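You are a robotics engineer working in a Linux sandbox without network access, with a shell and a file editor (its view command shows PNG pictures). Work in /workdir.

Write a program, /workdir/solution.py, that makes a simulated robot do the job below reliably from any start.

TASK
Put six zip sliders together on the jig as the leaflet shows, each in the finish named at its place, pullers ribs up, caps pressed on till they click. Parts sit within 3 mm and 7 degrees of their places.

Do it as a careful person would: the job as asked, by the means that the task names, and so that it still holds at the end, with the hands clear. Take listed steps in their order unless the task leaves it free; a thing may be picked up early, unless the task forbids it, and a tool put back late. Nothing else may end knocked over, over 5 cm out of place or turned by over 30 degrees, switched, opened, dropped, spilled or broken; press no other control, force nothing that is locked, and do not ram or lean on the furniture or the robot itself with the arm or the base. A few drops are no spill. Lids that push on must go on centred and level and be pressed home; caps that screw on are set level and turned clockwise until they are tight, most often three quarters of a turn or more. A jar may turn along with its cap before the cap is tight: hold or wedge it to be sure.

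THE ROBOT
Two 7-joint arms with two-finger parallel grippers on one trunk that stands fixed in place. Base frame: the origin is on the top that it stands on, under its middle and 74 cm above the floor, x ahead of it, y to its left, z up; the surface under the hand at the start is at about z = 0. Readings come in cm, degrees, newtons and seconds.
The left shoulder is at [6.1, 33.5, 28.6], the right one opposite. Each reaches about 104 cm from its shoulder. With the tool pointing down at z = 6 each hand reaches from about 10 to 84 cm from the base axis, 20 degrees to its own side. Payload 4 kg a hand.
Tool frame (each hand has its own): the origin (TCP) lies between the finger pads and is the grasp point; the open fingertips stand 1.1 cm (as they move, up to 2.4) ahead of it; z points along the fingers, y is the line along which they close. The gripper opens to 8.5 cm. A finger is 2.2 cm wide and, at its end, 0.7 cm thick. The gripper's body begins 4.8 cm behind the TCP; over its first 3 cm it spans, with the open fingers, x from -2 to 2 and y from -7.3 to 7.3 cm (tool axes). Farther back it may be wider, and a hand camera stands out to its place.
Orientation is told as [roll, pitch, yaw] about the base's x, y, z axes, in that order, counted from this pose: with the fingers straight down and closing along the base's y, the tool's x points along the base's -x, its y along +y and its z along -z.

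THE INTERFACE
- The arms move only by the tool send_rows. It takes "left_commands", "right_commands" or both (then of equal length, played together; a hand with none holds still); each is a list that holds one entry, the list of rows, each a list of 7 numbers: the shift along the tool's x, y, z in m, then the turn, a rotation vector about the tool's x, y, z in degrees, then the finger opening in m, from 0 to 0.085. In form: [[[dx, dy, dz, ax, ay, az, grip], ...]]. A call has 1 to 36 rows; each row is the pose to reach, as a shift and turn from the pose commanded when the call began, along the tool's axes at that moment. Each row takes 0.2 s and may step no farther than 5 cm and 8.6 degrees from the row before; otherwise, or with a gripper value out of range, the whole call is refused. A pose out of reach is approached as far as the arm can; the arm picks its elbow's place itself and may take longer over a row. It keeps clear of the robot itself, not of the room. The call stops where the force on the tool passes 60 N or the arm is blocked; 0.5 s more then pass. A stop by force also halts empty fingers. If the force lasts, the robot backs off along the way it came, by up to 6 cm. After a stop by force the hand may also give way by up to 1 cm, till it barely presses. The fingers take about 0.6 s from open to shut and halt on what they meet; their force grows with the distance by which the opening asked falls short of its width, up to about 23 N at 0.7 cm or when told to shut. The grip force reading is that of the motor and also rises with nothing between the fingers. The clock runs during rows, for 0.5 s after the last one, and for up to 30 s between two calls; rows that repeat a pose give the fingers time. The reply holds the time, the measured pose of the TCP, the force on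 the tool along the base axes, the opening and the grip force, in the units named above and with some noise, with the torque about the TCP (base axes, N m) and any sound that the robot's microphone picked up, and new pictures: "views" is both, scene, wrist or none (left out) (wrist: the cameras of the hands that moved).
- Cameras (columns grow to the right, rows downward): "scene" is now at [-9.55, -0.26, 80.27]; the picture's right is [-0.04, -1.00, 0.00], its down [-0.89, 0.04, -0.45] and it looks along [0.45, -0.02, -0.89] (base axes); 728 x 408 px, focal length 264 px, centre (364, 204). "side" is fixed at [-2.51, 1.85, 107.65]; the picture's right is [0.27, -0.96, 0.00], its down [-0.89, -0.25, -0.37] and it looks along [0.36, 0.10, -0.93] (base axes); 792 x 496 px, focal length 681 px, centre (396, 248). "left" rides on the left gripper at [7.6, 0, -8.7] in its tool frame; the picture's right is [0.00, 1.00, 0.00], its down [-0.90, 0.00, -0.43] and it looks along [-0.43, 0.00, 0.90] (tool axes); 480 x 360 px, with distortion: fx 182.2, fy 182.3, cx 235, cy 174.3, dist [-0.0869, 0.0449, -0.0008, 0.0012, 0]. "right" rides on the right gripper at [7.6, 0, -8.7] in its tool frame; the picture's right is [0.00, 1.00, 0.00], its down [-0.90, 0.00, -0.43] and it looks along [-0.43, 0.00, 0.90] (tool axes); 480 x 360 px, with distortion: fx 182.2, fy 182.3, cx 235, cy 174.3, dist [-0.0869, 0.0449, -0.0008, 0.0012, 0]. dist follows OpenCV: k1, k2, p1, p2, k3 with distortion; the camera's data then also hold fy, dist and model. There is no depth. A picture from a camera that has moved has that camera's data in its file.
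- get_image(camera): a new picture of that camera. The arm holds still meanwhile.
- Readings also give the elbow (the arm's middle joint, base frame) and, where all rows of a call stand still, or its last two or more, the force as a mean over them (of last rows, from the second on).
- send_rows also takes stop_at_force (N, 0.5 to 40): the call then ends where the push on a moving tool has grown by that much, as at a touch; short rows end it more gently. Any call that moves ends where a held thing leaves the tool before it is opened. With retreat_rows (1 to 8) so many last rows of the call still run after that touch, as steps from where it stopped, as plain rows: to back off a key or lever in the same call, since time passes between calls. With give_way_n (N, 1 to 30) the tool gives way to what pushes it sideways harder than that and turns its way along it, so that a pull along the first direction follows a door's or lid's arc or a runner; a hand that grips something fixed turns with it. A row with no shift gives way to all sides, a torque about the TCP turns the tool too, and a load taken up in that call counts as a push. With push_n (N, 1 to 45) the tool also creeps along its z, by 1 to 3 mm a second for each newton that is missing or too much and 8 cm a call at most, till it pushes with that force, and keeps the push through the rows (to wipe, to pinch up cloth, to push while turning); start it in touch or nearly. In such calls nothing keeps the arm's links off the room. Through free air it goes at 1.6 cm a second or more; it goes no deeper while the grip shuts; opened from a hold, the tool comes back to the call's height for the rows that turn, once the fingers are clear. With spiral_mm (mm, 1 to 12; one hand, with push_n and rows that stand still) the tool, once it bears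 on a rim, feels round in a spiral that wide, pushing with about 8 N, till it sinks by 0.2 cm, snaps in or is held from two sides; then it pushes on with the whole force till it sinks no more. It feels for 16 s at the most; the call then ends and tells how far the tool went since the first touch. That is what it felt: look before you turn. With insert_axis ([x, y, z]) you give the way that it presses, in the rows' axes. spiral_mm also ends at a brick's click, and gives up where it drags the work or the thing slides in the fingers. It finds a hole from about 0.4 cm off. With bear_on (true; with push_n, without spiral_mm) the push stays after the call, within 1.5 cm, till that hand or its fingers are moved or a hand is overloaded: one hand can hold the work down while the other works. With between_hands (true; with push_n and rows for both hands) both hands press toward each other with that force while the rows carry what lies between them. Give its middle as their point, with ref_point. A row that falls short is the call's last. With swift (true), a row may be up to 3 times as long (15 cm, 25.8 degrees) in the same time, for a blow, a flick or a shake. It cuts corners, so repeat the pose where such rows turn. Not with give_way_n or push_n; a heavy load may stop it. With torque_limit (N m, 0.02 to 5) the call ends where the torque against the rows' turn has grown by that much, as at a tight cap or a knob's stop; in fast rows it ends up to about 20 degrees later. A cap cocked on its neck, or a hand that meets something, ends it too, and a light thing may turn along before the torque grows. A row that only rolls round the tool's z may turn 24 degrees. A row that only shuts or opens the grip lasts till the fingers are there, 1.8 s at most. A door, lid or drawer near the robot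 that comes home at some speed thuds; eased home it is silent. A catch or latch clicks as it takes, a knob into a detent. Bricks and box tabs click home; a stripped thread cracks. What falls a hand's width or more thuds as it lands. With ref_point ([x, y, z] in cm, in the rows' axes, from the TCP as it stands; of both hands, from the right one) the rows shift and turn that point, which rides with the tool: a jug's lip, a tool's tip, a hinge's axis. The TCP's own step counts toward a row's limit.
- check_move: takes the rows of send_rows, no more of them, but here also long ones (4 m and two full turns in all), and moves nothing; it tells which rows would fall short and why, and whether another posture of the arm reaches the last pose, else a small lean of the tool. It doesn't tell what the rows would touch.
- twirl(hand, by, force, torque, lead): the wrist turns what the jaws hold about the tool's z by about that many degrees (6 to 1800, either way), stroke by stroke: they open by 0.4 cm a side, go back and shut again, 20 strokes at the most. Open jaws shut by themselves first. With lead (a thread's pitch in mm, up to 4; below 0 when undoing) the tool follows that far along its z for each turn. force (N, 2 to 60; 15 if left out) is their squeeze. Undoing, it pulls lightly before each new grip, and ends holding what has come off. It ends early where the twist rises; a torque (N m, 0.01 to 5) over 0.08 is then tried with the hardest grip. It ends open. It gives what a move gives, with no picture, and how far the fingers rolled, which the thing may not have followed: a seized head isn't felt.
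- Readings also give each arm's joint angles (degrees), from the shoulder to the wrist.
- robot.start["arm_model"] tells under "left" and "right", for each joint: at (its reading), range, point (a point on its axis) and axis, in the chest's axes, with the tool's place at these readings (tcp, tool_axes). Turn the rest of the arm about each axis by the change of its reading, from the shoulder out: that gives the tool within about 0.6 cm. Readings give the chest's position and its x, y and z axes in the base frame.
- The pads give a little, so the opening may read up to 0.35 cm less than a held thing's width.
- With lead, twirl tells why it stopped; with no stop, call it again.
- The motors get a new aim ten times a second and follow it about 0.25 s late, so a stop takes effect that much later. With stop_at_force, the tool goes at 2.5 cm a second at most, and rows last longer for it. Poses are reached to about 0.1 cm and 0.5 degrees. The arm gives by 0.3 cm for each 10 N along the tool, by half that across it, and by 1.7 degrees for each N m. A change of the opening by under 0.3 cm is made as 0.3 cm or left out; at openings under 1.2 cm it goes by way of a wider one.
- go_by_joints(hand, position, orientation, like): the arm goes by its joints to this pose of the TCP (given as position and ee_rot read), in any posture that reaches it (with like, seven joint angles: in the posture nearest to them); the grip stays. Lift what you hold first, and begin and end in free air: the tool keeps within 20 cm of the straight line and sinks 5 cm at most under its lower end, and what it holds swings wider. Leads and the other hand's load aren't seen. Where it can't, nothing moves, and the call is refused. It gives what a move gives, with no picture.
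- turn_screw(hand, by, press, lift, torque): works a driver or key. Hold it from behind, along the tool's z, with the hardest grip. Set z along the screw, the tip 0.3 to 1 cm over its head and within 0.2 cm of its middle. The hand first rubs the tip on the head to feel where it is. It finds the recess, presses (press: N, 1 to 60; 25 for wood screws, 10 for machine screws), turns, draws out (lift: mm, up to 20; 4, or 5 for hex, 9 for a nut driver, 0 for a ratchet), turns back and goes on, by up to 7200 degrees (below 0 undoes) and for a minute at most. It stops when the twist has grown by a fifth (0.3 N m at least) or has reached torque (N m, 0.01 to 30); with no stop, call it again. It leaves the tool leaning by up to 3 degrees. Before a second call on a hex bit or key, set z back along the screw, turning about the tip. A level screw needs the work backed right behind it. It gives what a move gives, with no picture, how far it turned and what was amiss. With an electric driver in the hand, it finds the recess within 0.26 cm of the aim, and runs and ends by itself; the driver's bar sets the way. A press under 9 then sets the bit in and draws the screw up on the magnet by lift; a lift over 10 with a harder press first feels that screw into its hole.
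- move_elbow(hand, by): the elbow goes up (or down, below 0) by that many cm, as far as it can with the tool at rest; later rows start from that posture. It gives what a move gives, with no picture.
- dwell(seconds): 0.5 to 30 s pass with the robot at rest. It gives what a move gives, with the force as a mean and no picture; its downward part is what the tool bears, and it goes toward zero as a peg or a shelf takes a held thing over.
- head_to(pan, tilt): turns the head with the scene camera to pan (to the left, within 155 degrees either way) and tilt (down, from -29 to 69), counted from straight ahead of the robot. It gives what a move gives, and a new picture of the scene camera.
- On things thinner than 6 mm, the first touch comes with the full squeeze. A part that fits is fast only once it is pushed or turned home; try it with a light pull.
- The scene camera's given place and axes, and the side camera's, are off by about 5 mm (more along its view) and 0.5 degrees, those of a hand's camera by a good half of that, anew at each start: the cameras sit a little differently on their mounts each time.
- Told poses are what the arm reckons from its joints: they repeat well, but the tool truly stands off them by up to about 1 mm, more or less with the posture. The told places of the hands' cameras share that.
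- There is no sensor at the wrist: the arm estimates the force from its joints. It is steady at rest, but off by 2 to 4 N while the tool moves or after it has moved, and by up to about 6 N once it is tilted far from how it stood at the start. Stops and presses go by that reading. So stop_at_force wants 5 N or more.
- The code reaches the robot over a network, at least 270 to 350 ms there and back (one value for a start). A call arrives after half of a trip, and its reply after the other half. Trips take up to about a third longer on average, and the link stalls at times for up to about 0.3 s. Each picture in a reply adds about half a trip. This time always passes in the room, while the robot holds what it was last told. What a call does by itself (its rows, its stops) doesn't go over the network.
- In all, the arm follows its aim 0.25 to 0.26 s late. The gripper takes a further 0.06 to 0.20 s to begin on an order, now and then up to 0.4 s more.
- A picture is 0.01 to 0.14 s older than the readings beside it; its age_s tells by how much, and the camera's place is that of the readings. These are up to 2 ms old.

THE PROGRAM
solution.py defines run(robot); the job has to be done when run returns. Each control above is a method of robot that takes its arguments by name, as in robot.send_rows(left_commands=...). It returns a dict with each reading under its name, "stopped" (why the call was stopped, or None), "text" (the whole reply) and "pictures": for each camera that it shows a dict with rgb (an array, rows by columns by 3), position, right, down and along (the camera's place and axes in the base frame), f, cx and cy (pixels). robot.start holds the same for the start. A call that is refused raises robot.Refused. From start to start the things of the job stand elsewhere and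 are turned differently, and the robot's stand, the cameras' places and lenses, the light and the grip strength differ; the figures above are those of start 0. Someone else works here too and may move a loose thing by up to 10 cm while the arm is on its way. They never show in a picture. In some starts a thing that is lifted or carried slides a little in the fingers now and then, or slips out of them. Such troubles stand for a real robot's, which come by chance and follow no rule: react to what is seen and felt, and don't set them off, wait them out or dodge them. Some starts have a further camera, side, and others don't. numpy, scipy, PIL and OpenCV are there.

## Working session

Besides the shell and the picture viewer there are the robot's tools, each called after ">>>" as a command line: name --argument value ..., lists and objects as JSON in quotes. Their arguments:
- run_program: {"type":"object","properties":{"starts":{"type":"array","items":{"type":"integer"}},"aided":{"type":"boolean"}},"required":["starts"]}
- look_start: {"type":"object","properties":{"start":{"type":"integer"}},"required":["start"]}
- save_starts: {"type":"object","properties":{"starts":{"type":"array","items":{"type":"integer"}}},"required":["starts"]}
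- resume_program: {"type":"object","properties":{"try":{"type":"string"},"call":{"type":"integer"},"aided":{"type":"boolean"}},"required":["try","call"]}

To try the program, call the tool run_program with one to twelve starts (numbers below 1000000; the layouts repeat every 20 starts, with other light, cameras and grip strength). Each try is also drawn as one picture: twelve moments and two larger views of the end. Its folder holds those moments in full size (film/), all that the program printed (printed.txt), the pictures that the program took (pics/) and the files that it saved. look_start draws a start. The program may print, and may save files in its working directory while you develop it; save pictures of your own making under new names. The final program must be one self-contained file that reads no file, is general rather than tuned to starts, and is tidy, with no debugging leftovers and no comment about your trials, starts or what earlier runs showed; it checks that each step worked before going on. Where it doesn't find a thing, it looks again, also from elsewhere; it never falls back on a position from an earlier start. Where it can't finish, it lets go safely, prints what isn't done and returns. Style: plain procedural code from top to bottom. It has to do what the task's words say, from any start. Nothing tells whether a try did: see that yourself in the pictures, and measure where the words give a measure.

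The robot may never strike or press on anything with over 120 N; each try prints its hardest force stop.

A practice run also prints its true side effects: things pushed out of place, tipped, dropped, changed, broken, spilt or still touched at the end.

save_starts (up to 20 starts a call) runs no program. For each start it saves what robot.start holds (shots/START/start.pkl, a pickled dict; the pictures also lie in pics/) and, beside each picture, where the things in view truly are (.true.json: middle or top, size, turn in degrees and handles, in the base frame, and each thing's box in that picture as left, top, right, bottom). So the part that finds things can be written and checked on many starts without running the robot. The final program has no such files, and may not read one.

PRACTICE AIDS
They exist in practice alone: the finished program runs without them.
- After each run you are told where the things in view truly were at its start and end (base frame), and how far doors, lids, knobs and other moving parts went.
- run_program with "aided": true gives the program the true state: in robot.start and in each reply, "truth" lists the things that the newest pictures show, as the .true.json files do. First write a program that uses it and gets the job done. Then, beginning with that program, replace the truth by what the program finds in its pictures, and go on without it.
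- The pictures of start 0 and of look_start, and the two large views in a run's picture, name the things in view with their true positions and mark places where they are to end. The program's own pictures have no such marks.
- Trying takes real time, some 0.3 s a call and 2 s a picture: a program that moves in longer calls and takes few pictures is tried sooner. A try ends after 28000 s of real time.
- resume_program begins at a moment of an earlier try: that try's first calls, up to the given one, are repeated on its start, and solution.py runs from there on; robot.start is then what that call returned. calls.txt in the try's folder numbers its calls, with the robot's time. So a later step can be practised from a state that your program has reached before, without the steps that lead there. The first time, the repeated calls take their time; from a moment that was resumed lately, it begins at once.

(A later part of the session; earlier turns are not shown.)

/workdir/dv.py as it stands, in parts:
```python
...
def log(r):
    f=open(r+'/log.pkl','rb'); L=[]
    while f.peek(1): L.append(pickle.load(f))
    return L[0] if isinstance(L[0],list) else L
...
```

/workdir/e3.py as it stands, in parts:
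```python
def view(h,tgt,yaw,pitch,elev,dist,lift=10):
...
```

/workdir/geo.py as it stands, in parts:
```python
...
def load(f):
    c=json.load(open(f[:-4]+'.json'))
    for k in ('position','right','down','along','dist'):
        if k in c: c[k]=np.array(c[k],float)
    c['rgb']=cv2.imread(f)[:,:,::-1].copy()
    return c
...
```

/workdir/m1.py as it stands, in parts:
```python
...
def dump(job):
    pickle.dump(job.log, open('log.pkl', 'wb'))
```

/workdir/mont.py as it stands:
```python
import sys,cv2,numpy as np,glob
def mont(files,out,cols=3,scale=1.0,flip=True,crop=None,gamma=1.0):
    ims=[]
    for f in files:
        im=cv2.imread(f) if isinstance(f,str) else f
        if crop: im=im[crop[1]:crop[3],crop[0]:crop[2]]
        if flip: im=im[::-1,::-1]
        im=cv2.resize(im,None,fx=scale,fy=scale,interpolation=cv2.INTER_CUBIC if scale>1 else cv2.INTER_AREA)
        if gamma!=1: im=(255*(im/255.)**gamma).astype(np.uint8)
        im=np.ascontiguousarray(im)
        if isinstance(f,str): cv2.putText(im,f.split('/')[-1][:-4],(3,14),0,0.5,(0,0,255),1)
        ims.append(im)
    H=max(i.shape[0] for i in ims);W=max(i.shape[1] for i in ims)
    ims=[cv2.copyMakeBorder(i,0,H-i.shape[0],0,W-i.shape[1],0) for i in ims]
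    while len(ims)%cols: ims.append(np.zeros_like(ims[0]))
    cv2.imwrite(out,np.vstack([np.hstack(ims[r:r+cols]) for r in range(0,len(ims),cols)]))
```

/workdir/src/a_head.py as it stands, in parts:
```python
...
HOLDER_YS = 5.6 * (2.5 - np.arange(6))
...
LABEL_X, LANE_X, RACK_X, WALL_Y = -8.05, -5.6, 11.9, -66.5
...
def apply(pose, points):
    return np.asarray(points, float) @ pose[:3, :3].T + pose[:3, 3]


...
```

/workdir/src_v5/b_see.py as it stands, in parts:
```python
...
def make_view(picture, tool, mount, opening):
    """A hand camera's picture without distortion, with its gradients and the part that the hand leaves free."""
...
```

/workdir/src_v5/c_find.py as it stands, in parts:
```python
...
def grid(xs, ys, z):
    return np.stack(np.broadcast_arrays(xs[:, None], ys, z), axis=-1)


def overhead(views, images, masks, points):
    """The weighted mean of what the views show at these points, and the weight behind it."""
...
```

```bash
cd /workdir; cat src/h_work.py
```

```text
# ---------------------------------------------------------------- taking, carrying and setting down

CARRY_GAP, CARRY_HEIGHT = 1.1, 3.15
TRIES_IN_A_ROW, MOST_TRIES = 8, 40
PECKS = ((0, 0), (0.2, 0), (-0.2, 0), (0, 0.15), (0, -0.15), (0.42, 0), (-0.42, 0))


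def holds(job, plan):
    return plan.least < width(job, plan.hand) < plan.width + 0.35


def held_pose(job, hand):
    return tool_pose(job, hand) @ np.linalg.inv(job.held.grip)


def lower(job, hand, goal, force=10):
    """Brings a hand the last stretch to a pose, with a halt on the way that corrects its aim."""
    return (move(job, hand, [goal @ frame((0, 0, -0.9))], hold=1, stop_at_force=force)
            and move(job, hand, [goal], hold=1, step=0.5, stop_at_force=force))


def let_go(job, hand, opening):
    """Opens the fingers and draws them away."""
    if job.held is not None:
        job.held.pose = held_pose(job, hand)
    move(job, hand, opening=opening, hold=3, touching=True)
    job.held = None
    move(job, hand, [job.aim[hand] @ frame((0, 0, -2.5))], step=1.0)


def take(job, part, plan):
    """Shuts a hand on a part, after a last look at it; gives False if it doesn't hold it."""
    hand, shape, middle, job.fresh = plan.hand, SHAPES[part.kind], middle_of(part), None
    view = photograph(job, hand, plan.pose @ frame((0, 0, -3.5)), plan.opening)
    check = fit(shape, part.pose, [view], (0.3, 0.3, 0.02, 0.001, 0.001, 5), cover(job, middle, part))
    moved = np.abs(apply(check.pose, shape.points) - apply(part.pose, shape.points)).max()
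    print("  check", round(moved, 2), np.round(check.shares, 2))  #dev
    if (moved > 0.3 or check.shares[0] < 0.37) and not part.confirmed:
        part.confirmed = look_again(job, part, hand) and apart(middle_of(part), middle) < 0.3
        return False
    part.confirmed = False
    if lower(job, hand, plan.pose):
        if plan.pinch:
            move(job, hand, [shifted(plan.pose, z=-0.45)], step=0.2, touching=True)
        move(job, hand, opening=0.0, hold=4, touching=True)
        x, _, z = undo(plan.pose, tool_pose(job, hand)[:3, 3])
        part.grip = plan.grip @ frame((x, 0, z))
        log_state(job, hand, "shut", part)  #dev
        if holds(job, plan):
            job.held = part
            return True
    part.failures, part.misses = part.failures + 1, part.misses + 1
    job.failed_grips.append(plan.pose)
    let_go(job, hand, plan.opening)
    look_again(job, part, hand)
    return False


def ways_across(job, start, end):
    """Lists of stops between two points: first those that keep off the holders and are short."""
    (_, first, _), (_, last, _) = undo(job.jig, [start, end])
    stops = [(LANE_X, last), (LANE_X, first), (RACK_X, last)] + [(x, y) for x in (LANE_X, 9.0) for y in (-19.5, 19.5)]
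    stops = [apply(job.jig, (x, y, start[2] - PLATE_TOP)) for x, y in stops]

    def cost(way):
        corners = [start, *way, (end[0], end[1], start[2])]
        x, y, _ = undo(job.jig, np.vstack([along_line(np.array(a), np.array(b), 0.5) for a, b in zip(corners, corners[1:])])).T
        return len(x) + 10 * ((x > -4.6) & (x < 8) & (np.abs(y) < 17)).sum()

    return sorted((way for count in range(4) for way in permutations(stops, count)), key=cost)


def skim(job, plan, goal):
    """Poses that take the held part to above a goal, low and over level ground, where a slip does least harm."""
    hand, part, at = plan.hand, job.held, job.aim[plan.hand]
    middle = undo(part.grip, SHAPES[part.kind].middle)
    start, end = apply(at, middle), apply(goal, middle)
    points = np.vstack([undo(part.grip, SHAPES[part.kind].points[::3]), finger_points(plan.width + 0.35, plan.width)])
    height = np.maximum(cv2.dilate(obstacles(job, part).wide, np.ones((5, 5))) + CARRY_GAP, CARRY_HEIGHT)
    need = min(0.8, *room(job, hand, np.array([at, goal]))) - 0.3
    for way in ways_across(job, start, end)[:25]:
        for turning_leg in np.argsort(-np.linalg.norm(np.diff([start, *way, end], axis=0), axis=1)):
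            axes = [(at if leg < turning_leg else goal)[:3, :3] for leg in range(len(way))]
            poses = np.array([at] + path(job, hand, [frame(stop - turned @ middle, turned) for stop, turned in zip(way, axes)] + [goal], 1.8))
            poses[:, 2, 3] = ndimage.maximum_filter1d(poses[:, 2, 3] - headroom(job, height, poses, points), 5)
            if room(job, hand, poses).min() > need:
                return [poses[0], *poses, poses[-1]]
    return route(job, hand, goal)[:-1]


def still_held(job, plan, way=()):
    """Whether the hand still holds its part; if not, the part is looked for, a little way back along the hand's path."""
    part, at = job.held, tool_pose(job, plan.hand)
    if holds(job, plan):
        return True
    if len(way):
        at = way[max(np.argmin([np.linalg.norm(pose - at) for pose in way]) - 2, 0)]
    let_go(job, plan.hand, plan.opening)
    lose(job, part, apply(at, undo(part.grip, SHAPES[part.kind].middle)))
    return False


def put_down(job, plan, pose):
    """Lowers the held part the last stretch to a pose of the hand, lets go and looks at how it lies."""
    part = job.held
    move(job, plan.hand, [pose], hold=1, step=0.5, stop_at_force=8)
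    log_state(job, plan.hand, "put down", part)  #dev
    let_go(job, plan.hand, plan.width + 1.0)
    part.regrip = False
    look_again(job, part, plan.hand)


def carry(job, plan, goal):
    """Carries the held part to a pose of the hand; gives False if it was lost on the way, or had to be put back."""
    hand, way = plan.hand, []
    arrived = move(job, hand, [shifted(job.aim[hand], z=0.8)], step=0.4, touching=True, stop_at_force=14)
    if arrived and holds(job, plan):
        way = skim(job, plan, goal) + [goal]
        arrived = move(job, hand, way, hold=1)
        if not arrived and holds(job, plan):
            travel(job, hand, shifted(plan.pose, z=0.9))
    if not still_held(job, plan, way):
        return False
    if not arrived:
        job.held.failures += 1
        job.failed_grips.append(plan.pose)
        put_down(job, plan, plan.pose)
    return arrived


# ---------------------------------------------------------------- assembling

def off_seat(place, part):
    """How far a part is from its seat: along the holder, across it, upward, and in degrees."""
    seat = seat_of(place, part.kind)
    ends = np.array([(0.0, 0, 0)] if part.kind == "cap" else [(-1.5, 0, 0), (1.5, 0, 0)])
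    x, y, z = np.abs(undo(seat, apply(part.pose, SHAPES[part.kind].middle + ends)) - SHAPES[part.kind].middle - ends).max(0)
    turned = angle_between(part.pose[:3, 0], seat[:3, 0])
    return np.array([x, y, z, max(min(turned, 180 - turned) if part.kind == "cap" else turned, angle_between(part.pose[:3, 2], seat[:3, 2]))])


def sits_well(place, part, leeway=0.0):
    """Whether a body or a puller lies at its seat, truly enough for the next part to go on."""
    limits = np.array((0.17, 0.17, 0.1, 4) if part.kind == "body" else (0.15, 0.14, 0.23, 4.2))
    return (off_seat(place, part) < limits + min(leeway + 0.03 * part.failures, 0.11)).all()


def seat_part(job, place, part):
    part.seated, place.parts[part.kind] = True, part
    note_supports(job)


def unseat_part(job, place, kind):
    part = place.parts.pop(kind)
    part.seated, part.failures = False, part.failures + 1
    note_supports(job)


def measure_place(job, place):
    """Measures a holder and the parts on it in the latest views; a part that has left its seat counts as loose again."""
    views, offset = job.look.views, float(np.clip(place.y, HOLDER_YS[-2], HOLDER_YS[1]))
    found = fit(HOLDERS, job.jig @ frame((0, offset, 0)), views, (0.3, 0.3, 0.001, 0.001, 0.001, 0.001), cover(job, place.holder[:3, 3]))
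    place.holder, place.hand = found.pose @ frame((0, place.y - offset, 0)), job.look.hand
    print("  holder", np.round(undo(job.jig, place.holder[:3, 3]) - (0, place.y, 0), 2), np.round(found.shares, 2))  #dev
    well = True
    for kind, part in list(place.parts.items()):
        if well:
            found = fit_at_seat(job, place, kind, views, part)
            part.pose = found.pose
            well = np.mean(found.shares) > 0.3 and sits_well(place, part, 0.05)
        if not well:
            unseat_part(job, place, kind)
    return well


def slide_body(job, part, plan, place):
    """Slides the held body along the plate onto its holder's tongue, up to the stop."""
    hand, way = plan.hand, place.holder[:3, 0]
    home = seat_of(place, "body") @ part.grip
    home[2, 3] = job.aim[hand][2, 3] - 0.08
    left = (home[:3, 3] - job.aim[hand][:3, 3]) @ way
    move(job, hand, [shifted(home, *(-way * left))], hold=1, step=0.4, touching=True)
    log_state(job, hand, "lined up", part)  #dev
    move(job, hand, [shifted(home, *(way * 0.22))], hold=2, step=0.4, touching=True, stop_at_force=16)
    short = (home[:3, 3] - tool_pose(job, hand)[:3, 3]) @ way
    log_state(job, hand, "slid short %.2f" % short, part)  #dev
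    back = left - short if short > 0.5 else 0.0
    move(job, hand, [shifted(tool_pose(job, hand), *(-way * back))], hold=1, step=0.4, touching=True)
    let_go(job, hand, 3.0)
    return True


def lay_puller(job, part, plan, place):
    """Lays the held puller with its crossbar between the body's lugs and its tail in the holder's cradle."""
    hand, seat = plan.hand, seat_of(place, "puller")
    if not carry(job, plan, shifted(seat, z=1.3) @ part.grip):
        return False
    goal = shifted(seat @ part.grip, z=0.04)
    move(job, hand, [shifted(goal, z=0.7)], hold=1, step=0.5)
    if not still_held(job, plan):
        return False
    move(job, hand, [goal], hold=1, step=0.3, touching=True, stop_at_force=8)
    log_state(job, hand, "laid", part)  #dev
    let_go(job, hand, 2.8)
    return True


def set_cap(job, part, plan, place):
    """Sets the held cap over the body's lugs, feeling about till it sinks over them; else stands it before the holder."""
    hand, seat = plan.hand, seat_of(place, "cap")
    before = seat @ frame((LANE_X - SEAT["cap"][0], 0, 0)) @ part.grip
    if not carry(job, plan, shifted(before, z=0.3)):
        return False
    move(job, hand, [shifted(before, z=1.0), shifted(seat @ part.grip, z=1.0)], step=1.0)
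    for x, y in PECKS:
        goal = seat @ frame((x, y, 0)) @ part.grip
        move(job, hand, [shifted(goal, z=0.75)], hold=1)
        if not still_held(job, plan):
            return False
        move(job, hand, [shifted(goal, z=0.7)], hold=1)
        move(job, hand, [shifted(goal, z=0.05)], hold=2, step=0.2, touching=True)
        log_state(job, hand, "set %s %.2f" % ((x, y), tool_pose(job, hand)[2, 3] - goal[2, 3]), part)  #dev
        if tool_pose(job, hand)[2, 3] - goal[2, 3] < 0.475:
            move(job, hand, [shifted(tool_pose(job, hand), z=0.03)], touching=True)
            let_go(job, hand, 2.2)
            return True
        move(job, hand, [shifted(goal, z=1.0)], touching=True)
    cap_failed(job, part, place)
    move(job, hand, [shifted(before, z=1.0), shifted(before, z=-0.2)], step=1.0)
    if still_held(job, plan):
        put_down(job, plan, shifted(before, z=0.04 - SEAT["cap"][2]))
    return False


def cap_failed(job, part, place):
    """Has the place measured anew; after every second failure its puller, which may be in the way, is laid anew too."""
    part.failures, place.hand, place.cap_failures = part.failures + 1, None, place.cap_failures + 1
    if place.cap_failures % 2 == 0:
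        place.parts["puller"].regrip = True
        unseat_part(job, place, "puller")


def press_cap(job, part, place, hand):
    """Presses a cap that stands at its seat with the shut fingertips, ever harder, till it clicks and is down."""
    tops = np.array([seat_of(place, "cap") @ hand_at((0, 0, 0.83 + tip_depth(0.0)), yaw) for yaw in (0, 180)])
    near = tops[:, :3, 0] @ job.aim[hand][:3, 0] > 0
    top = tops[np.argmin(strain(job, hand, tops) - 50 * near)]
    if apart(job.aim[hand][:3, 3], top[:3, 3]) > 1.5:
        travel(job, hand, shifted(top, z=2.5))
    move(job, hand, [shifted(top, z=1.5)], opening=0.0, hold=4)
    clicks = job.clicks
    for depth in (0.3, 0.7, 0.95, 1.2, 1.5):
        moved = move(job, hand, [shifted(top, z=-depth)], hold=2, step=0.3, touching=True)
        height = tool_pose(job, hand)[2, 3] - top[2, 3]
        log_state(job, hand, "press %.2f: %.2f" % (depth, height), None)  #dev
        if (job.clicks > clicks and height < 0.05) or not moved or not -0.2 < height < 0.47:
            break
    move(job, hand, [shifted(top, z=2.5)], step=1.0)
    if abs(height) < 0.2 and (job.clicks > clicks or (depth == 1.5 and height < 0.08)):
        part.pose = seat_of(place, "cap")
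        seat_part(job, place, part)
        return
    views = look_at(job, place.holder[:3, 3] + (-1, 0, 0), hand)
    found = identify(job, middle_of(part), views, ["cap"], part)
    log_found(job, "unpressed", middle_of(part), found)  #dev
    felt = height > -0.1
    if found or felt:
        update(job, part, found or fit_at_seat(job, place, "cap", views, part))
    part.regrip, part.confirmed = True, felt
    cap_failed(job, part, place)
    if not (found or felt):
        lose(job, part, middle_of(part))


def fit_on(job, part, plan, place):
    """Takes a part, fits it at its place and checks the outcome."""
    hand = plan.hand
    if part.kind != "body" and place.hand != hand:
        look_at(job, seat_of(place, "body")[:3, 3], hand)
    if (part.kind == "body" or place.hand != hand) and not measure_place(job, place):
        return
    if not take(job, part, plan) or not {"body": slide_body, "puller": lay_puller, "cap": set_cap}[part.kind](job, part, plan, place):
        return
    if part.kind == "cap":
        press_cap(job, part, place, hand)
        return
    views = look_at(job, place.holder[:3, 3] + (-1, 0, 0), hand)
    found = fit_at_seat(job, place, part.kind, views, part)
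    part.pose, part.flat, part.hand = found.pose, found.flat, hand
    if np.mean(found.shares) > 0.36 and measure_place(job, place) and sits_well(place, part):
        seat_part(job, place, part)
        return
    part.failures, place.hand = part.failures + 1, None
    part.regrip = part.failures % 2 == 0
    look_again(job, part, hand, views)


def on_the_plate(job, part):
    x, y, _ = undo(job.jig, middle_of(part))
    return PLATE[0] < x < PLATE[1] + 1 and abs(y) < PLATE[3]


def in_the_way(place, kind, part):
    """Whether a loose part lies where the hand and its load pass to fit a part of this kind."""
    x, y, _ = undo(place.holder, apply(part.pose, SHAPES[part.kind].points)).T
    return ((x > (-7.8 if kind == "body" else -3.4)) & (x < 4) & (np.abs(y) < (1.2 if kind == "cap" else 2.2))).any()


def work_on(job, place, kind):
    """Does the next thing that it takes to get a part of the right finish onto its place."""
    loose = [part for part in job.parts if not part.seated]
    plans = [(plan_grip(job, part, place), part) for part in loose if part.kind == kind and part.finish == place.finish]
    if not plans:
        take_stock(job, survey(job))
        place.tries[kind] += 5
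        return
    plan, part = min(plans, key=lambda pair: (pair[0].cost if pair[0] else 200) + 4 * pair[1].failures - 30 * on_the_plate(job, pair[1])
                     + apart(middle_of(pair[1]), place.holder[:3, 3]) / 8)
    blockers = [other for other in loose if other is not part and other.misses < 5 and in_the_way(place, kind, other)]
    if blockers:
        part, farthest = blockers[0], max(job.places, key=lambda other: abs(other.y - place.y))
        plan = plan_grip(job, part, farthest, may_fit=False)
    log_plan(job, part, plan, place)  #dev
    may_stay = not blockers and not part.regrip and job.fresh is part and part.ribs != "down"
    if part.kind == "puller" and part.ribs is None and part.pose[2, 2] > 0.9:
        look_for_ribs(job, part)
    elif may_stay and kind != "cap" and sits_well(place, part):
        seat_part(job, place, part)
    elif may_stay and kind == "cap" and (off_seat(place, part) < (0.2, 0.2, 0.7, 20)).all():
        press_cap(job, part, place, part.hand)
    elif place.tries[kind] == 1 and (plan is None or plan.cost > 20):
        place.tries[kind] += TRIES_IN_A_ROW
    elif part.misses > 2 and part.trust < 1.15 and not part.confirmed:
        job.false.append(middle_of(part))
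        lose(job, part, middle_of(part))
    elif plan is None:
        part.failures, part.misses, place.tries[kind] = part.failures + 1, part.misses + 1, place.tries[kind] + 3
        look_again(job, part)
    elif plan.stop is not None:
        if take(job, part, plan) and carry(job, plan, shifted(plan.stop, z=0.9)):
            put_down(job, plan, plan.stop)
    elif kind == "body" and (job.fresh is not part or part.hand != plan.hand):
        look_again(job, part, plan.hand)
    else:
        fit_on(job, part, plan, place)
```

```bash
cd /workdir; head -40 runs/027_start112/printed.txt | cut -c1-220; for d in runs/02[4-7]_*; do echo $d $(grep -m1 '^jig' $d/printed.txt | cut -c1-150); done
```

```text
14.0 {'gold': -0.06, 'silver': -0.0, 'black': -0.2}
8.399999999999999 {'gold': -0.19, 'silver': 0.11, 'black': 0.41}
2.8 {'gold': -0.04, 'silver': 0.41, 'black': 0.08}
-2.8 {'gold': -0.15, 'silver': 0.19, 'black': 0.52}
-8.399999999999999 {'gold': 0.01, 'silver': 0.47, 'black': 0.1}
-14.0 {'gold': 0.79, 'silver': 0.06, 'black': -0.08}
  examine p16 [30.4, 42.6] black body [29.35, 41.83, 0.77] y-154 t0 flat s7.2 tr2.4 [0.81, 0.64, 0.87] [0.1, -1.2] T[b [-0.05, 0.07, 0.03] y-154 t0]
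  examine p19 [36.0, 42.5] gold body [35.04, 42.28, 0.79] y-155 t0 flat s6.1 tr1.7 [0.77, 0.84, 0.06] [1.0, -0.2] 
  examine p22 [46.1, 31.5] silver body [46.27, 30.08, 1.68] y100 t0 flat s8.5 tr2.4 [0.79, 0.74, 0.73] [0.1, 0.2] T[s [0.03, 0.02, 0.02] y100 t0]
  examine p25 [28.1, 26.2] black body [27.38, 25.95, 1.66] y-152 t0 flat s8.0 tr2.6 [0.75, 0.62, 0.77] [0.1, -1.1] T[b [0.02, 0.05, 0.04] y-153 t0]
  examine p28 [42.6, 16.3] silver puller [44.53, 16.59, 1.93] y2 t0 flat s11.4 tr2.7 [0.74, 0.67, 0.81] [0.1, 0.3, 'ribs', 2.8] T[s [-0.03, 0.01, -0.03] y2 t0]
  examine p31 [20.0, 13.4] silver body [19.64, 12.25, 0.78] y-81 t0 flat s8.4 tr2.3 [0.76, 0.73, 0.62] [0.1, 0.3] T[s [0.06, 0.05, 0.02] y-81 t0]
  examine p34 [43.0, 11.3] gold puller [44.48, 11.12, 1.9] y-3 t0 flat s7.1 tr1.7 [0.65, 0.69, 0.58] [1.7, -0.3, 'ribs', 2.3] T[g [0.02, 0.08, 0.0] y-3 t0]
  examine p37 [19.6, 6.0] gold body [19.74, 5.03, 1.3] y-37 t19 LEAN s7.2 tr2.0 [0.62, 0.59, 0.77] [1.6, -0.2] T[g [-0.04, 0.07, 0.1] y-35 t18]
  examine p40 [43.0, 5.9] black puller [44.52, 6.14, 1.93] y1 t0 flat s8.5 tr2.1 [0.61, 0.57, 0.53] [0.1, -0.8, 'ribs', 3.7] T[b [-0.02, -0.04, -0.03] y1 t0]
  examine p43 [43.0, 0.7] gold puller [44.46, 0.84, 1.93] y-1 t0 flat s5.9 tr1.4 [0.52, 0.43, 0.63] [1.7, -0.1, 'ribs', 2.4] T[g [0.04, 0.06, -0.03] y-1 t0]
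  examine p46 [42.9, -4.3] silver puller [44.51, -4.15, 1.93] y3 t0 flat s11.5 tr2.7 [0.71, 0.64, 0.73] [0.1, 0.4, 'ribs', 1.8] T[s [-0.01, -0.05, -0.03] y3 t0]
  examine p49 [43.5, -10.5] black puller [44.5, -9.61, 1.93] y-2 t0 flat s8.7 tr2.3 [0.63, 0.58, 0.61] [0.1, -1.0, 'ribs', 1.9] T[b [0.0, 0.01, -0.03] y-2 t0]
  examine p52 [41.2, -21.3] gold cap [40.89, -20.75, 1.3] y112 t0 flat s3.1 tr1.7 [0.79, 0.72, 0.77] [1.4, -0.3] T[g [-0.09, 0.05, -0.0] y-66 t0]
  examine p55 [36.2, -21.5] black cap [35.99, -21.56, 1.31] y24 t0 flat s3.3 tr2.1 [0.66, 0.58, 0.75] [0.1, -0.9] T[b [-0.09, 0.06, -0.01] y25 t0]
  examine p58 [31.2, -23.2] silver cap [31.6, -22.42, 1.31] y43 t0 flat s3.1 tr1.7 [0.53, 0.58, 0.53] [0.1, 0.3] 
  examine p58 [30.4, -27.2] black cap [30.07, -26.78, 1.3] y116 t0 flat s3.4 tr2.2 [0.71, 0.73, 0.77] [0.1, -1.1] T[b [-0.07, -0.02, 0.0] y-63 t0]
  examine p61 [39.4, -28.9] gold cap [39.09, -28.29, 1.31] y104 t0 flat s2.5 tr1.4 [0.6, 0.75, 0.79] [1.5, -0.4] 
  examine p61 [35.2, -30.4] silver cap [34.81, -30.69, 0.4] y83 t0 flat s3.1 tr1.7 [0.72, 0.79, 0.44] [0.1, 0.1] T[s [-0.11, 0.09, 0.0] y84 t0]
  examine p64 [28.4, 41.4] None
  examine p67 [42.6, 16.3] None
  examine p70 [49.6, -29.5] black puller [47.3, -29.82, 0.64] y-0 t76 LEAN s3.0 tr0.8 [0.58, 0.29, 0.64] [0.1, -0.8, 'ribs', 0.9] 
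  examine p73 [49.2, 36.1] black puller [50.15, 32.68, 0.87] y91 t90 LEAN s3.5 tr0.9 [0.32, 0.42, 0.45] [0.2, -0.8, 'ribs', 1.6] 
  examine p76 [50.1, 32.7] black puller [50.14, 30.29, 0.82] y90 t90 LEAN s4.8 tr1.2 [0.68, 0.69, 0.49] [0.3, -1.0, 'ribs', 0.8] 
  examine p79 [36.7, 20.5] None
jig [32.83, 3.44, 1.9] leaflet [0.3, 0.2, -0.0] ['s', 'b', 's', 'b', 's', 'g'] t 457.5 missing {('puller', 'silver'), ('body', 'silver'), ('cap', 'silver')} 18
PLAN t457 c103 0 silver body [46.27, 30.08, 1.68] y100 t0 left w1.7 o3.3 cost 7.4 lean 0 stop [27.15, 17.41, 2.74] y0 t0
  check 0.05 [0.82]
  shut c107 [46.07, 31.55, 3.47] F [-0.1, -1.2, -0.6] w 1.76 
  put down c111 [28.69, 17.4, 4.5] F [0.4, -0.3, 0.0] w 1.76 
  again p83 [27.2, 17.4] silver body [27.19, 17.38, 2.67] y-0 t0 flat s7.6 tr2.1 [0.86, 0.4, 0.65] [0.1, 0.4] T[s [0.01, 0.02, 0.03] y0 t0]
PLAN t503 c116 0 silver body [27.19, 17.38, 2.67] y-0 t0 left w1.7 o3.3 cost 0.1 lean 0 FIT
  holder [-0.01  0.02 -0.  ] [0.53 0.52 0.5 ]
  check 0.05 [0.66]
  shut c120 [28.77, 17.41, 4.45] F [-0.1, -0.4, 0.2] w 1.76 
runs/024_start41 jig [27.72, -1.43, 1.9] leaflet [-0.4, 2.1, -0.0] ['g', 'b', 's', 'b', 's', 'g'] t 417.2 missing {('cap', 'black'), ('body', 'gold')} 15
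runs/024_start43 jig [32.75, 3.47, 1.9] leaflet [0.2, 2.0, -0.0] ['g', 'b', 's', 'b', 's', 'g'] t 364.6 missing {('cap', 'black')} 17
runs/024_start45 jig [27.74, 8.59, 1.9] leaflet [0.4, -4.0, -0.0] ['g', 'b', 's', 'b', 's', 'g'] t 365.4 missing {('cap', 'silver')} 17
runs/024_start46 jig [32.73, -6.47, 1.9] leaflet [0.3, -0.1, -0.0] ['g', 'b', 's', 'b', 's', 'g'] t 359.9 missing {('cap', 'black')} 17
runs/024_start47 jig [32.86, -6.44, 1.9] leaflet [0.3, -0.0, -0.0] ['g', 'b', 's', 'b', 's', 'g'] t 265.0 missing set() 18
runs/024_start48 jig [27.76, -1.55, 1.9] leaflet [0.1, 0.1, -0.0] ['g', 'b', 's', 'b', 's', 'g'] t 306.1 missing set() 18
runs/024_start49 jig [27.79, -1.47, 1.9] leaflet [0.3, -1.8, -0.0] ['g', 'b', 's', 'b', 's', 'g'] t 330.5 missing set() 18
runs/024_start50 jig [32.86, -11.42, 1.9] leaflet [0.4, -8.3, -0.0] ['g', 'b', 's', 'b', 's', 'g'] t 257.4 missing set() 18
runs/025_start61 jig [27.76, -1.37, 1.9] leaflet [-0.2, 0.4, -0.0] ['g', 'b', 's', 'b', 's', 'g'] t 277.9 missing set() 18
runs/025_start62 jig [32.78, -6.49, 1.9] leaflet [0.1, 2.1, -0.0] ['g', 'b', 's', 'b', 's', 'g'] t 266.5 missing set() 18
runs/025_start64 jig [32.78, -6.56, 1.9] leaflet [0.0, -0.2, -0.0] ['g', 'b', 's', 'b', 's', 'g'] t 258.9 missing set() 18
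runs/025_start71 jig [32.84, -1.37, 1.9] leaflet [0.4, -0.2, -0.0] ['g', 'b', 's', 'b', 's', 'g'] t 266.3 missing set() 18
runs/025_start72 jig [32.76, 3.41, 1.9] leaflet [0.3, -0.0, -0.0] ['g', 'b', 's', 'b', 's', 'g'] t 259.3 missing set() 18
runs/025_start75 jig [32.75, -6.49, 1.9] leaflet [0.3, -7.8, -0.0] ['g', 'b', 's', 'b', 's', 'g'] t 265.7 missing set() 18
runs/025_start76 jig [32.7, 3.6, 1.9] leaflet [0.1, 1.5, -0.0] ['g', 'b', 's', 'b', 's', 'g'] t 260.5 missing set() 18
runs/025_start77 jig [32.82, -6.57, 1.9] leaflet [0.1, -3.2, 0.0] ['g', 'b', 's', 'b', 's', 'g'] t 283.9 missing set() 18
runs/025_start78 jig [27.76, 3.46, 1.9] leaflet [0.0, 3.1, -0.0] ['g', 'b', 's', 'b', 's', 'g'] t 376.1 missing set() 18
runs/025_start79 jig [32.82, -6.43, 1.9] leaflet [0.1, -1.9, -0.0] ['g', 'b', 's', 'b', 's', 'g'] t 265.1 missing set() 18
runs/026_start60 jig [32.82, 3.52, 1.9] leaflet [0.3, -0.1, -0.0] ['g', 'b', 's', 'b', 's', 'g'] t 251.6 missing set() 18
runs/026_start73 jig [32.75, -11.51, 1.9] leaflet [0.3, -2.6, -0.0] ['g', 'b', 's', 'b', 's', 'g'] t 246.6 missing set() 18
runs/026_start74 jig [32.76, 3.58, 1.9] leaflet [0.1, 0.5, -0.0] ['g', 'b', 's', 'b', 's', 'g'] t 279.7 missing set() 18
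runs/026_start81 jig [27.76, -1.47, 1.9] leaflet [-0.3, 0.4, -0.0] ['g', 'b', 's', 'b', 's', 'g'] t 271.8 missing set() 18
runs/026_start84
runs/026_start85 jig [27.75, 8.54, 1.9] leaflet [0.4, -3.8, -0.0] ['g', 'b', 's', 'b', 's', 'g'] t 281.6 missing set() 18
runs/026_start89 jig [27.79, -1.51, 1.9] leaflet [0.4, -2.0, -0.0] ['g', 'b', 's', 'b', 's', 'g'] t 312.4 missing set() 18
runs/026_start92 jig [32.76, 3.62, 1.9] leaflet [0.3, -0.0, -0.0] ['g', 'b', 's', 'b', 's', 'g'] t 253.0 missing set() 18
runs/026_start96 jig [32.72, 3.64, 1.9] leaflet [0.1, 1.7, 0.0] ['g', 'b', 's', 'b', 's', 'g'] t 273.0 missing set() 18
runs/026_start98 jig [27.78, 3.6, 1.9] leaflet [0.2, 3.0, -0.0] ['g', 'b', 's', 'b', 's', 'g'] t 300.1 missing set() 18
runs/027_start100 jig [32.77, 3.48, 1.9] leaflet [0.4, 0.1, -0.0] ['g', 'b', 's', 'b', 's', 'g'] t 263.7 missing set() 18
runs/027_start103 jig [32.73, 3.55, 1.9] leaflet [0.2, 1.7, 0.0] ['g', 'b', 's', 'b', 's', 'g'] t 356.7 missing {('cap', 'silver')} 17
runs/027_start105 jig [27.78, 8.51, 1.9] leaflet [0.3, -3.8, -0.0] ['g', 'b', 's', 'b', 's', 'g'] t 303.6 missing set() 18
runs/027_start108 jig [27.79, -1.55, 1.9] leaflet [0.2, 0.3, -0.0] ['g', 'b', 's', 'b', 's', 'g'] t 443.7 missing {('body', 'silver')} 17
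runs/027_start109 jig [27.77, -1.42, 1.9] leaflet [0.3, -1.8, -0.0] ['g', 'b', 's', 'b', 's', 'g'] t 385.9 missing {('cap', 'black')} 17
runs/027_start111 jig [32.77, -1.33, 1.9] leaflet [0.4, -0.1, 0.0] ['g', 'b', 's', 'b', 's', 'g'] t 298.9 missing set() 18
runs/027_start112 jig [32.83, 3.44, 1.9] leaflet [0.3, 0.2, -0.0] ['s', 'b', 's', 'b', 's', 'g'] t 457.5 missing {('puller', 'silver'), ('body', 'silver'), ('cap', 'sil
runs/027_start114 jig [32.74, 3.43, 1.9] leaflet [-0.1, 0.4, -0.0] ['g', 'b', 's', 'b', 's', 'g'] t 287.4 missing set() 18
runs/027_start117 jig [32.77, -6.47, 1.9] leaflet [0.1, -3.0, 0.0] ['g', 'b', 's', 'b', 's', 'g'] t 311.7 missing set() 18
runs/027_start118 jig [27.71, 3.6, 1.9] leaflet [0.1, 3.1, -0.0] ['g', 'b', 's', 'b', 's', 'g'] t 350.3 missing set() 18
```

```bash
cd /workdir; cat dv.py; cat t24.py; cat devlog.py; for d in runs/02[4-7]_*; do head -6 $d/printed.txt | python -c "
import sys,re
out=[]
for l in sys.stdin:
    try:
        d=eval(l[l.index('{'):]); v=sorted(d.values()); out.append('%.2f/%.2f'%(v[-1],v[-2]))
    except: pass
print('$d',*out)"; done
```

```text
"""dev helpers on top of the src pieces"""
import os,glob,pickle,time,sys
os.environ['OMP_NUM_THREADS']='1';os.environ['OPENBLAS_NUM_THREADS']='1'
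for _f in sorted(glob.glob('/workdir/src/[a-y]_*.py')): exec(compile(open(_f).read(),_f,'exec'))
from mont import mont
cv2.setNumThreads(1)
RUNS=sorted(glob.glob('/workdir/runs/007_*'))+sorted(glob.glob('/workdir/runs/016_*'))
def log(r):
    f=open(r+'/log.pkl','rb'); L=[]
    while f.peek(1): L.append(pickle.load(f))
    return L[0] if isinstance(L[0],list) else L
NOMINAL=frame(CAMERA_AT,CAMERA_AXES)
def overlay(view,items,centre=None,half=(42,42),s=4,text='',hides=None,gamma=.75):
    if centre is None: centre=apply(items[0][1],items[0][0].middle)
    u=np.clip(project(view,centre).round().astype(int),half,np.array([480,360])-half); o=u-half
    im=view.rgb[o[1]:u[1]+half[1],o[0]:u[0]+half[0],::-1]
    im=cv2.resize(np.ascontiguousarray(im),None,fx=s,fy=s,interpolation=cv2.INTER_CUBIC); im=(255*(im/255.)**gamma).astype(np.uint8)
    for shape,pose in items:
        g=in_sight(shape,pose,view,hides or nothing)
        for i,ol in zip(g.seen,g.outline):
            a,b=[((project(view,apply(pose,shape.points[i]+k*shape.tangents[i]))-o+.5)*s-.5)*16 for k in(-.25,.25)]
            cv2.line(im,tuple(a.astype(int).tolist()),tuple(b.astype(int).tolist()),(255,0,255) if ol else (255,255,0),1,cv2.LINE_AA,4)
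    im=np.ascontiguousarray(im[::-1,::-1])
    for k,t in enumerate(text.split('\n')): cv2.putText(im,t,(2,12+13*k),0,0.42,(0,0,255),1,cv2.LINE_AA)
    return im
def show(ims,cols,out='/workdir/v/a.png'): mont(ims,out,cols=cols,flip=False)
np.set_printoptions(precision=2,suppress=True,linewidth=200)
exec(open('/workdir/devlog.py').read())
SH={'left':np.array([6.1,33.5,28.6]),'right':np.array([6.1,-33.5,28.6])}
def fake_job(jig):
    job=SimpleNamespace(wall=jig[1,3]+WALL_Y,jig=jig,board=jig,leaflet=jig,failed_grips=[],examined=[],rounds=0,clicks=0,parts=[],false=[],held=None,shoulder=SH,now={'time':0},calls=0)
    job.places=[SimpleNamespace(y=y,holder=jig@frame((0,y,0)),finish=f,parts={},hand=None) for y,f in zip(HOLDER_YS,'gold black silver black silver gold'.split())]
    note_supports(job); return job
def load_state(run,i=None,call=None):
    L=log(run); S=L[-1]['states']
    c,s=S[i] if i is not None else [x for x in S if x[0]==call][-1]
    job=SimpleNamespace(**pickle.loads(s)); job.fresh=job.look=None; job.board=getattr(job,"board",job.jig); job.leaflet=getattr(job,"leaflet",job.board); job.failed_grips=getattr(job,"failed_grips",[]); job.wall=job.board[1,3]+WALL_Y; job.chest=[0,0,28.56]; job.arm=L[-1].get("model"); [setattr(p,"ribs",getattr(p,"ribs","up" if p.kind=="puller" else None)) for p in job.parts]; note_supports(job)
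    job.now={'time':0,'left_joint angles':[0]*7,'right_joint angles':[0]*7}
    e=next(e for e in L if 'cam' in e)
    job.lens={h:make_view(e['cam'],np.eye(4),job.mount[h],8.5) for h in HANDS}
    return job,L
rr=_r
from dv import *
def views_of(run,idx):
    L=log(run); J=L[-1]
    return [make_view(L[i]['cam'],L[i]['tool'],J['mount'][L[i]['hand']],L[i]['width']) for i in idx]
if __name__=='__main__':
    ims=[]
    for run,idx,c in [('runs/024_start46',[53,54,55],(33.1,-26.5,1.3)),('runs/024_start41',[53,54,55],(29.5,-24.1,1.3)),('runs/024_start48',[141,142,143],(28.2,6.9,3.2))]:
        for v in views_of(run,idx): ims.append(overlay(v,[],centre=np.array(c),half=(60,45),s=4))
    show(ims,3)


import pickle, time
LOG, STATES, ARM = [], [], []
def _r(v, n=2): return np.round(np.asarray(v, float), n).tolist()
def _truth(job, kind, p):
    T = [t for t in job.now.get("truth") or [] if kind in t["name"] and apart(t["centre"], p) < 3]
    if not T: return ""
    t = min(T, key=lambda t: apart(t["centre"], p))
    return "T[%s %s y%d t%d]" % (t["name"][0], _r(np.subtract(t["centre"], p)), wrap(t["yaw"] + 90), t["tilt"])
def _pose(kind, pose): return "%s y%.0f t%.0f" % (_r(apply(pose, SHAPES[kind].middle)), heading(pose[:, 0]), angle_between(pose[:3, 2], (0, 0, 1)))
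def log_call(job, hand, aim):
    job.calls = getattr(job, "calls", 0) + 1
    t = job.now["text"]
    if job.now["stopped"] or "out of reach" in t or "leant" in t:
        print("  !! call", job.calls, hand, job.now[hand + "_position"], "aim", _r(aim[:3, 3], 1), str(job.now["stopped"])[:70], [l[:120] for l in t.split("\n") if "out of reach" in l or "leant" in l])
    elif "heard" in t or "snap" in t:
        print("  !! call", job.calls, [l[:120] for l in t.split("\n") if "heard" in l or "snap" in l])
    ARM.append((job.calls, hand, tool_pose(job, hand), job.now[hand + "_joint angles"], job.now[hand + "_elbow"], getattr(job, "rows", None))); job.rows = None
def log_picture(job, hand):
    LOG.append({})
    with open("log.pkl", "ab" if len(LOG) > 1 else "wb") as f:
        pickle.dump(dict(tag="c%d" % job.calls, hand=hand, tool=tool_pose(job, hand), width=width(job, hand), cam=job.now["pictures"][hand], truth=job.now.get("truth")), f)
def log_found(job, tag, spot, f):
    print(" ", tag, "p%d" % (len(LOG) - 1), _r(spot[:2], 1), f and "%s %s %s %s s%.1f tr%.1f %s %s %s" % (f.finish, f.kind, _pose(f.kind, f.pose), "flat" if f.flat else "LEAN", f.score, f.trust, _r(f.shares), _r(f.colour, 1) + ([] if np.isnan(f.ribs) else ["ribs", round(float(f.ribs), 1)]), _truth(job, f.kind, apply(f.pose, SHAPES[f.kind].middle))))
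def log_state(job, hand, tag, part):
    r = job.now
    print("  " + tag, "c%d" % job.calls, r[hand + "_position"], "F", r[hand + "_contact_force"], "w", width(job, hand), "SNAP" if "snap" in r["text"] else "")
def log_seat(job, place, f):
    rel = np.linalg.inv(seat_of(place, f.kind)) @ f.pose
    print("  seat p%d" % (len(LOG) - 1), f.kind, _r(rel[:3, 3]), _r(Rotation.from_matrix(rel[:3, :3]).as_rotvec(degrees=True), 1), "s%.1f" % f.score, _r(f.shares), _truth(job, f.kind, apply(f.pose, SHAPES[f.kind].middle)))
def log_hand(job, hand, part, pose, f):
    rel = np.linalg.inv(pose) @ f.pose
    LOG[-1]["held"] = (part.kind, pose)
    print("  in hand p%d" % (len(LOG) - 1), _r(rel[:3, 3]), _r(Rotation.from_matrix(rel[:3, :3]).as_rotvec(degrees=True), 1), "s%.1f" % f.score, _r(f.shares), _truth(job, part.kind, apply(pose, SHAPES[part.kind].middle)))
def log_plan(job, part, plan, place):
    job.mark = job.calls
    STATES.append((job.calls, pickle.dumps({k: v for k, v in vars(job).items() if k not in ("robot", "now", "look", "lens", "rest", "ground", "fresh", "arm")})))
    print("PLAN t%d c%d" % (job.now["time"], job.calls), [p is place for p in job.places].index(True), part.finish, part.kind, *[part.ribs] * (part.kind == "puller" and part.ribs != "up"), _pose(part.kind, part.pose), plan and "%s w%.1f o%.1f cost %.1f lean %.0f %s" % (plan.hand, plan.width, plan.opening, plan.cost, angle_between(plan.pose[:3, 2], (0, 0, -1)),
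          "FIT" if plan.stop is None else "stop " + _pose(part.kind, plan.stop @ np.linalg.inv(plan.grip))))
def log_stock(job):
    print("jig", _r(job.jig[:3, 3]), "leaflet", _r(undo(job.jig, job.leaflet[:3, 3]), 1), [p.finish[0] for p in job.places], "t", job.now["time"], "missing", missing(job), len(job.parts))
def log_dump(job):
    print("END t", job.now["time"], "calls", job.calls, "pictures", len(LOG), "cpu %.0f" % time.process_time(), "MB", __import__("resource").getrusage(0).ru_maxrss // 1000)
    pickle.dump(dict(tag="job", jig=job.jig, mount=job.mount, shoulder=job.shoulder, states=STATES, arm=ARM, model=job.robot.start.get("arm_model")), open("log.pkl", "ab"))
runs/024_start41 0.66/0.01 0.44/0.13 0.34/0.03 0.51/0.16 0.49/0.10
runs/024_start43 0.52/0.06 0.29/0.10 0.32/0.04 0.29/0.16 0.48/0.09 0.80/0.05
runs/024_start45 0.71/0.11 0.73/0.28 0.60/0.12
runs/024_start46 0.80/0.04 0.47/0.16 0.51/0.07 0.55/0.16 0.43/0.11 0.75/0.06
runs/024_start47 0.81/0.04 0.38/0.13 0.48/0.05 0.34/0.10 0.36/0.10 0.64/0.02
runs/024_start48 0.80/0.05 0.68/0.22 0.56/0.09 0.33/0.10 0.33/0.04 0.69/0.00
runs/024_start49 0.73/-0.00 0.47/0.12 0.43/0.06 0.43/0.12 0.39/0.08 0.69/0.02
runs/024_start50 0.76/0.03 0.55/0.15 0.45/0.10 0.57/0.14 0.44/0.05 0.71/0.09
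runs/025_start61 0.78/0.04 0.49/0.17 0.58/0.06 0.69/0.21 0.48/0.07 0.77/0.07
runs/025_start62 0.82/0.07 0.45/0.13 0.65/0.11 0.61/0.15 0.50/0.07 0.73/0.05
runs/025_start64 0.83/0.06 0.59/0.18 0.66/0.12 0.54/0.16 0.48/0.06 0.78/0.03
runs/025_start71 0.76/0.01 0.50/0.16 0.51/0.08 0.48/0.14 0.50/0.09 0.83/0.09
runs/025_start72 0.64/0.08 0.52/0.16 0.47/0.08 0.60/0.24 0.61/0.09 0.83/0.05
runs/025_start75 0.86/0.06 0.51/0.16 0.63/0.07 0.55/0.19 0.55/0.06 0.78/0.06
runs/025_start76 0.79/0.10 0.58/0.18 0.60/0.10 0.58/0.16 0.47/0.09 0.73/0.03
runs/025_start77 0.80/0.04 0.51/0.16 0.51/0.09 0.53/0.16 0.41/0.05 0.66/0.03
runs/025_start78 0.81/0.05 0.49/0.16 0.45/0.11 0.25/0.08 0.26/0.03
runs/025_start79 0.87/0.09 0.57/0.23 0.65/0.11 0.37/0.13 0.41/0.08 0.70/0.03
runs/026_start60 0.60/0.13 0.54/0.20 0.48/0.09 0.05/0.02 0.51/0.08 0.75/0.03
runs/026_start73 0.80/0.04 0.63/0.23 0.61/0.14 0.54/0.16 0.52/0.12
runs/026_start74 0.66/0.13 0.49/0.23 0.49/0.13 0.42/0.18 0.61/0.07 0.80/0.04
runs/026_start81 0.71/0.00 0.43/0.10 0.34/0.04 0.38/0.11 0.40/0.04 0.70/0.04
runs/026_start84 0.79/0.07 0.43/0.17 0.45/0.07 0.64/0.20 0.58/0.09 0.85/0.08
runs/026_start85 0.59/0.12 0.53/0.19 0.50/0.12
runs/026_start89 0.85/0.06 0.40/0.16 0.59/0.09 0.57/0.16 0.46/0.06 0.73/0.04
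runs/026_start92 0.73/0.12 0.55/0.19 0.44/0.09 0.55/0.18 0.55/0.11 0.82/0.09
runs/026_start96 -0.03/-0.15 0.49/0.17 0.46/0.12 0.50/0.15 0.45/0.04 0.76/0.04
runs/026_start98 0.71/0.02 0.37/0.10 0.33/0.09
runs/027_start100 0.61/0.09 0.64/0.18 0.51/0.09 0.50/0.19 0.51/0.10 0.80/0.04
runs/027_start103 0.62/0.09 0.58/0.16 0.51/0.10 0.48/0.15 0.49/0.06 0.80/0.05
runs/027_start105 0.78/0.06 0.50/0.16 0.55/0.09
runs/027_start108 0.78/0.02 0.42/0.15 0.50/0.08 0.57/0.16 0.44/0.08 0.74/0.03
runs/027_start109 0.86/0.10 0.68/0.24 0.60/0.08 0.54/0.16 0.53/0.09 0.78/0.06
runs/027_start111 0.79/0.03 0.67/0.19 0.60/0.12 0.57/0.18 0.56/0.08 0.83/0.06
runs/027_start112 -0.00/-0.06 0.41/0.11 0.41/0.08 0.52/0.19 0.47/0.10 0.79/0.06
runs/027_start114 0.78/0.05 0.61/0.22 0.58/0.09 0.53/0.19 0.56/0.10 0.79/0.09
runs/027_start117 0.86/0.10 0.51/0.18 0.66/0.09 0.53/0.18 0.43/0.06 0.78/0.06
runs/027_start118 0.84/0.08 0.49/0.16 0.49/0.07
```

```bash
cd /workdir; cat > t50.py <<'E'
from dv import *
import pickle
out=[]
for r in sorted(glob.glob('runs/02[4-7]_*')):
    f=open(r+'/log.pkl','rb'); L=[]; J=None
    while f.peek(1):
        e=pickle.load(f)
        if len(L)<24: L.append(e)
        J=e
    if J.get('tag')!='job': continue
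    # the state at first plan has the first jig
    if not J['states']: continue
    st=pickle.loads(J['states'][0][1])
    jig=st.get('board',st['jig'])
    out.append(dict(run=r,jig=jig,mount=J['mount'],pics=[{k:e[k] for k in('cam','tool','hand','width')} for e in L[:14]]))
pickle.dump(out,open('labels.pkl','wb')); print(len(out))
E
python t50.py; cat > t51.py <<'E'
from dv import *
D=pickle.load(open('labels.pkl','rb'))
rows=[]
for d in D:
    if not any(s in d['run'] for s in ('start112','start60','start96','start78','start43','start117')): continue
    V=[make_view(e['cam'],e['tool'],d['mount'][e['hand']],e['width']) for e in d['pics'][10:14]]
    row=[]
    for i,y in enumerate(HOLDER_YS):
        views=V[:2] if i<3 else V[2:]
        points = apply(d['jig'], grid(LABEL_X + np.arange(1.25, -1.25, -0.04), y + np.arange(2.8, -2.8, -0.04), 0.0))
        patch = overhead(views, [view.grey for view in views], [view.free for view in views], points)[0]
        row.append(cv2.resize(patch,None,fx=1.6,fy=1.6))
    rows.append(np.hstack(row)); print(d['run'])
cv2.imwrite('v/a.png',np.vstack(rows).clip(0,255).astype(np.uint8))
E
python t51.py
```

```text
Traceback (most recent call last):
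  File "/workdir/t50.py", line 10, in <module>
    if J.get('tag')!='job': continue
       ^^^^^
AttributeError: 'list' object has no attribute 'get'
Traceback (most recent call last):
  File "/workdir/t51.py", line 2, in <module>
    D=pickle.load(open('labels.pkl','rb'))
                  ~~~~^^^^^^^^^^^^^^^^^^^
FileNotFoundError: [Errno 2] No such file or directory: 'labels.pkl'
```

View /workdir/v/a.png

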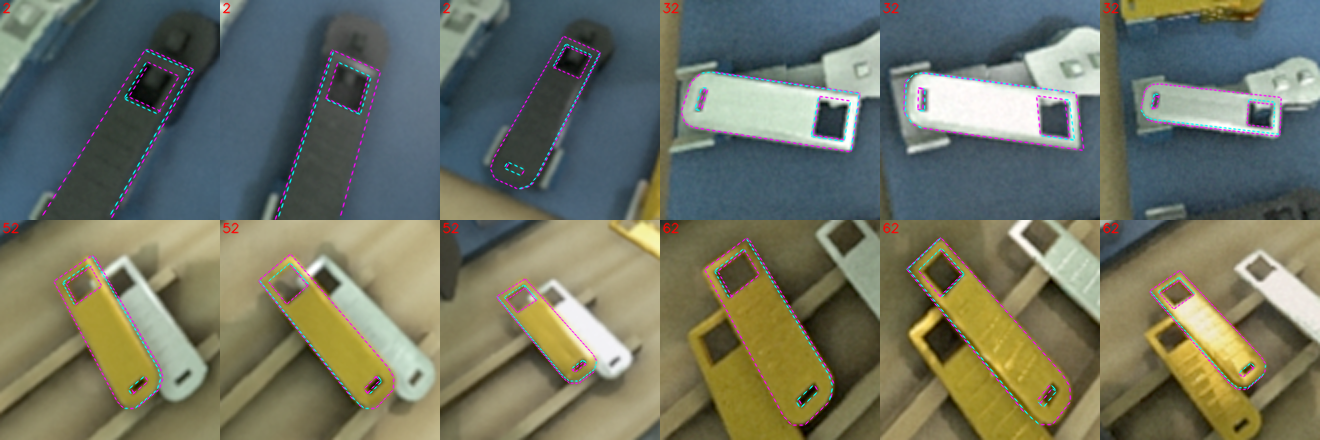

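```bash
cd /workdir; sed -i "s/    if J.get('tag')!='job': continue/    if isinstance(J,list): L=J; J=L[-1]\n    if J.get('tag')!='job': continue/" t50.py; python t50.py && python t51.py
```

```text
37
runs/024_start43
runs/025_start78
runs/026_start60
runs/026_start96
runs/027_start112
runs/027_start117
```

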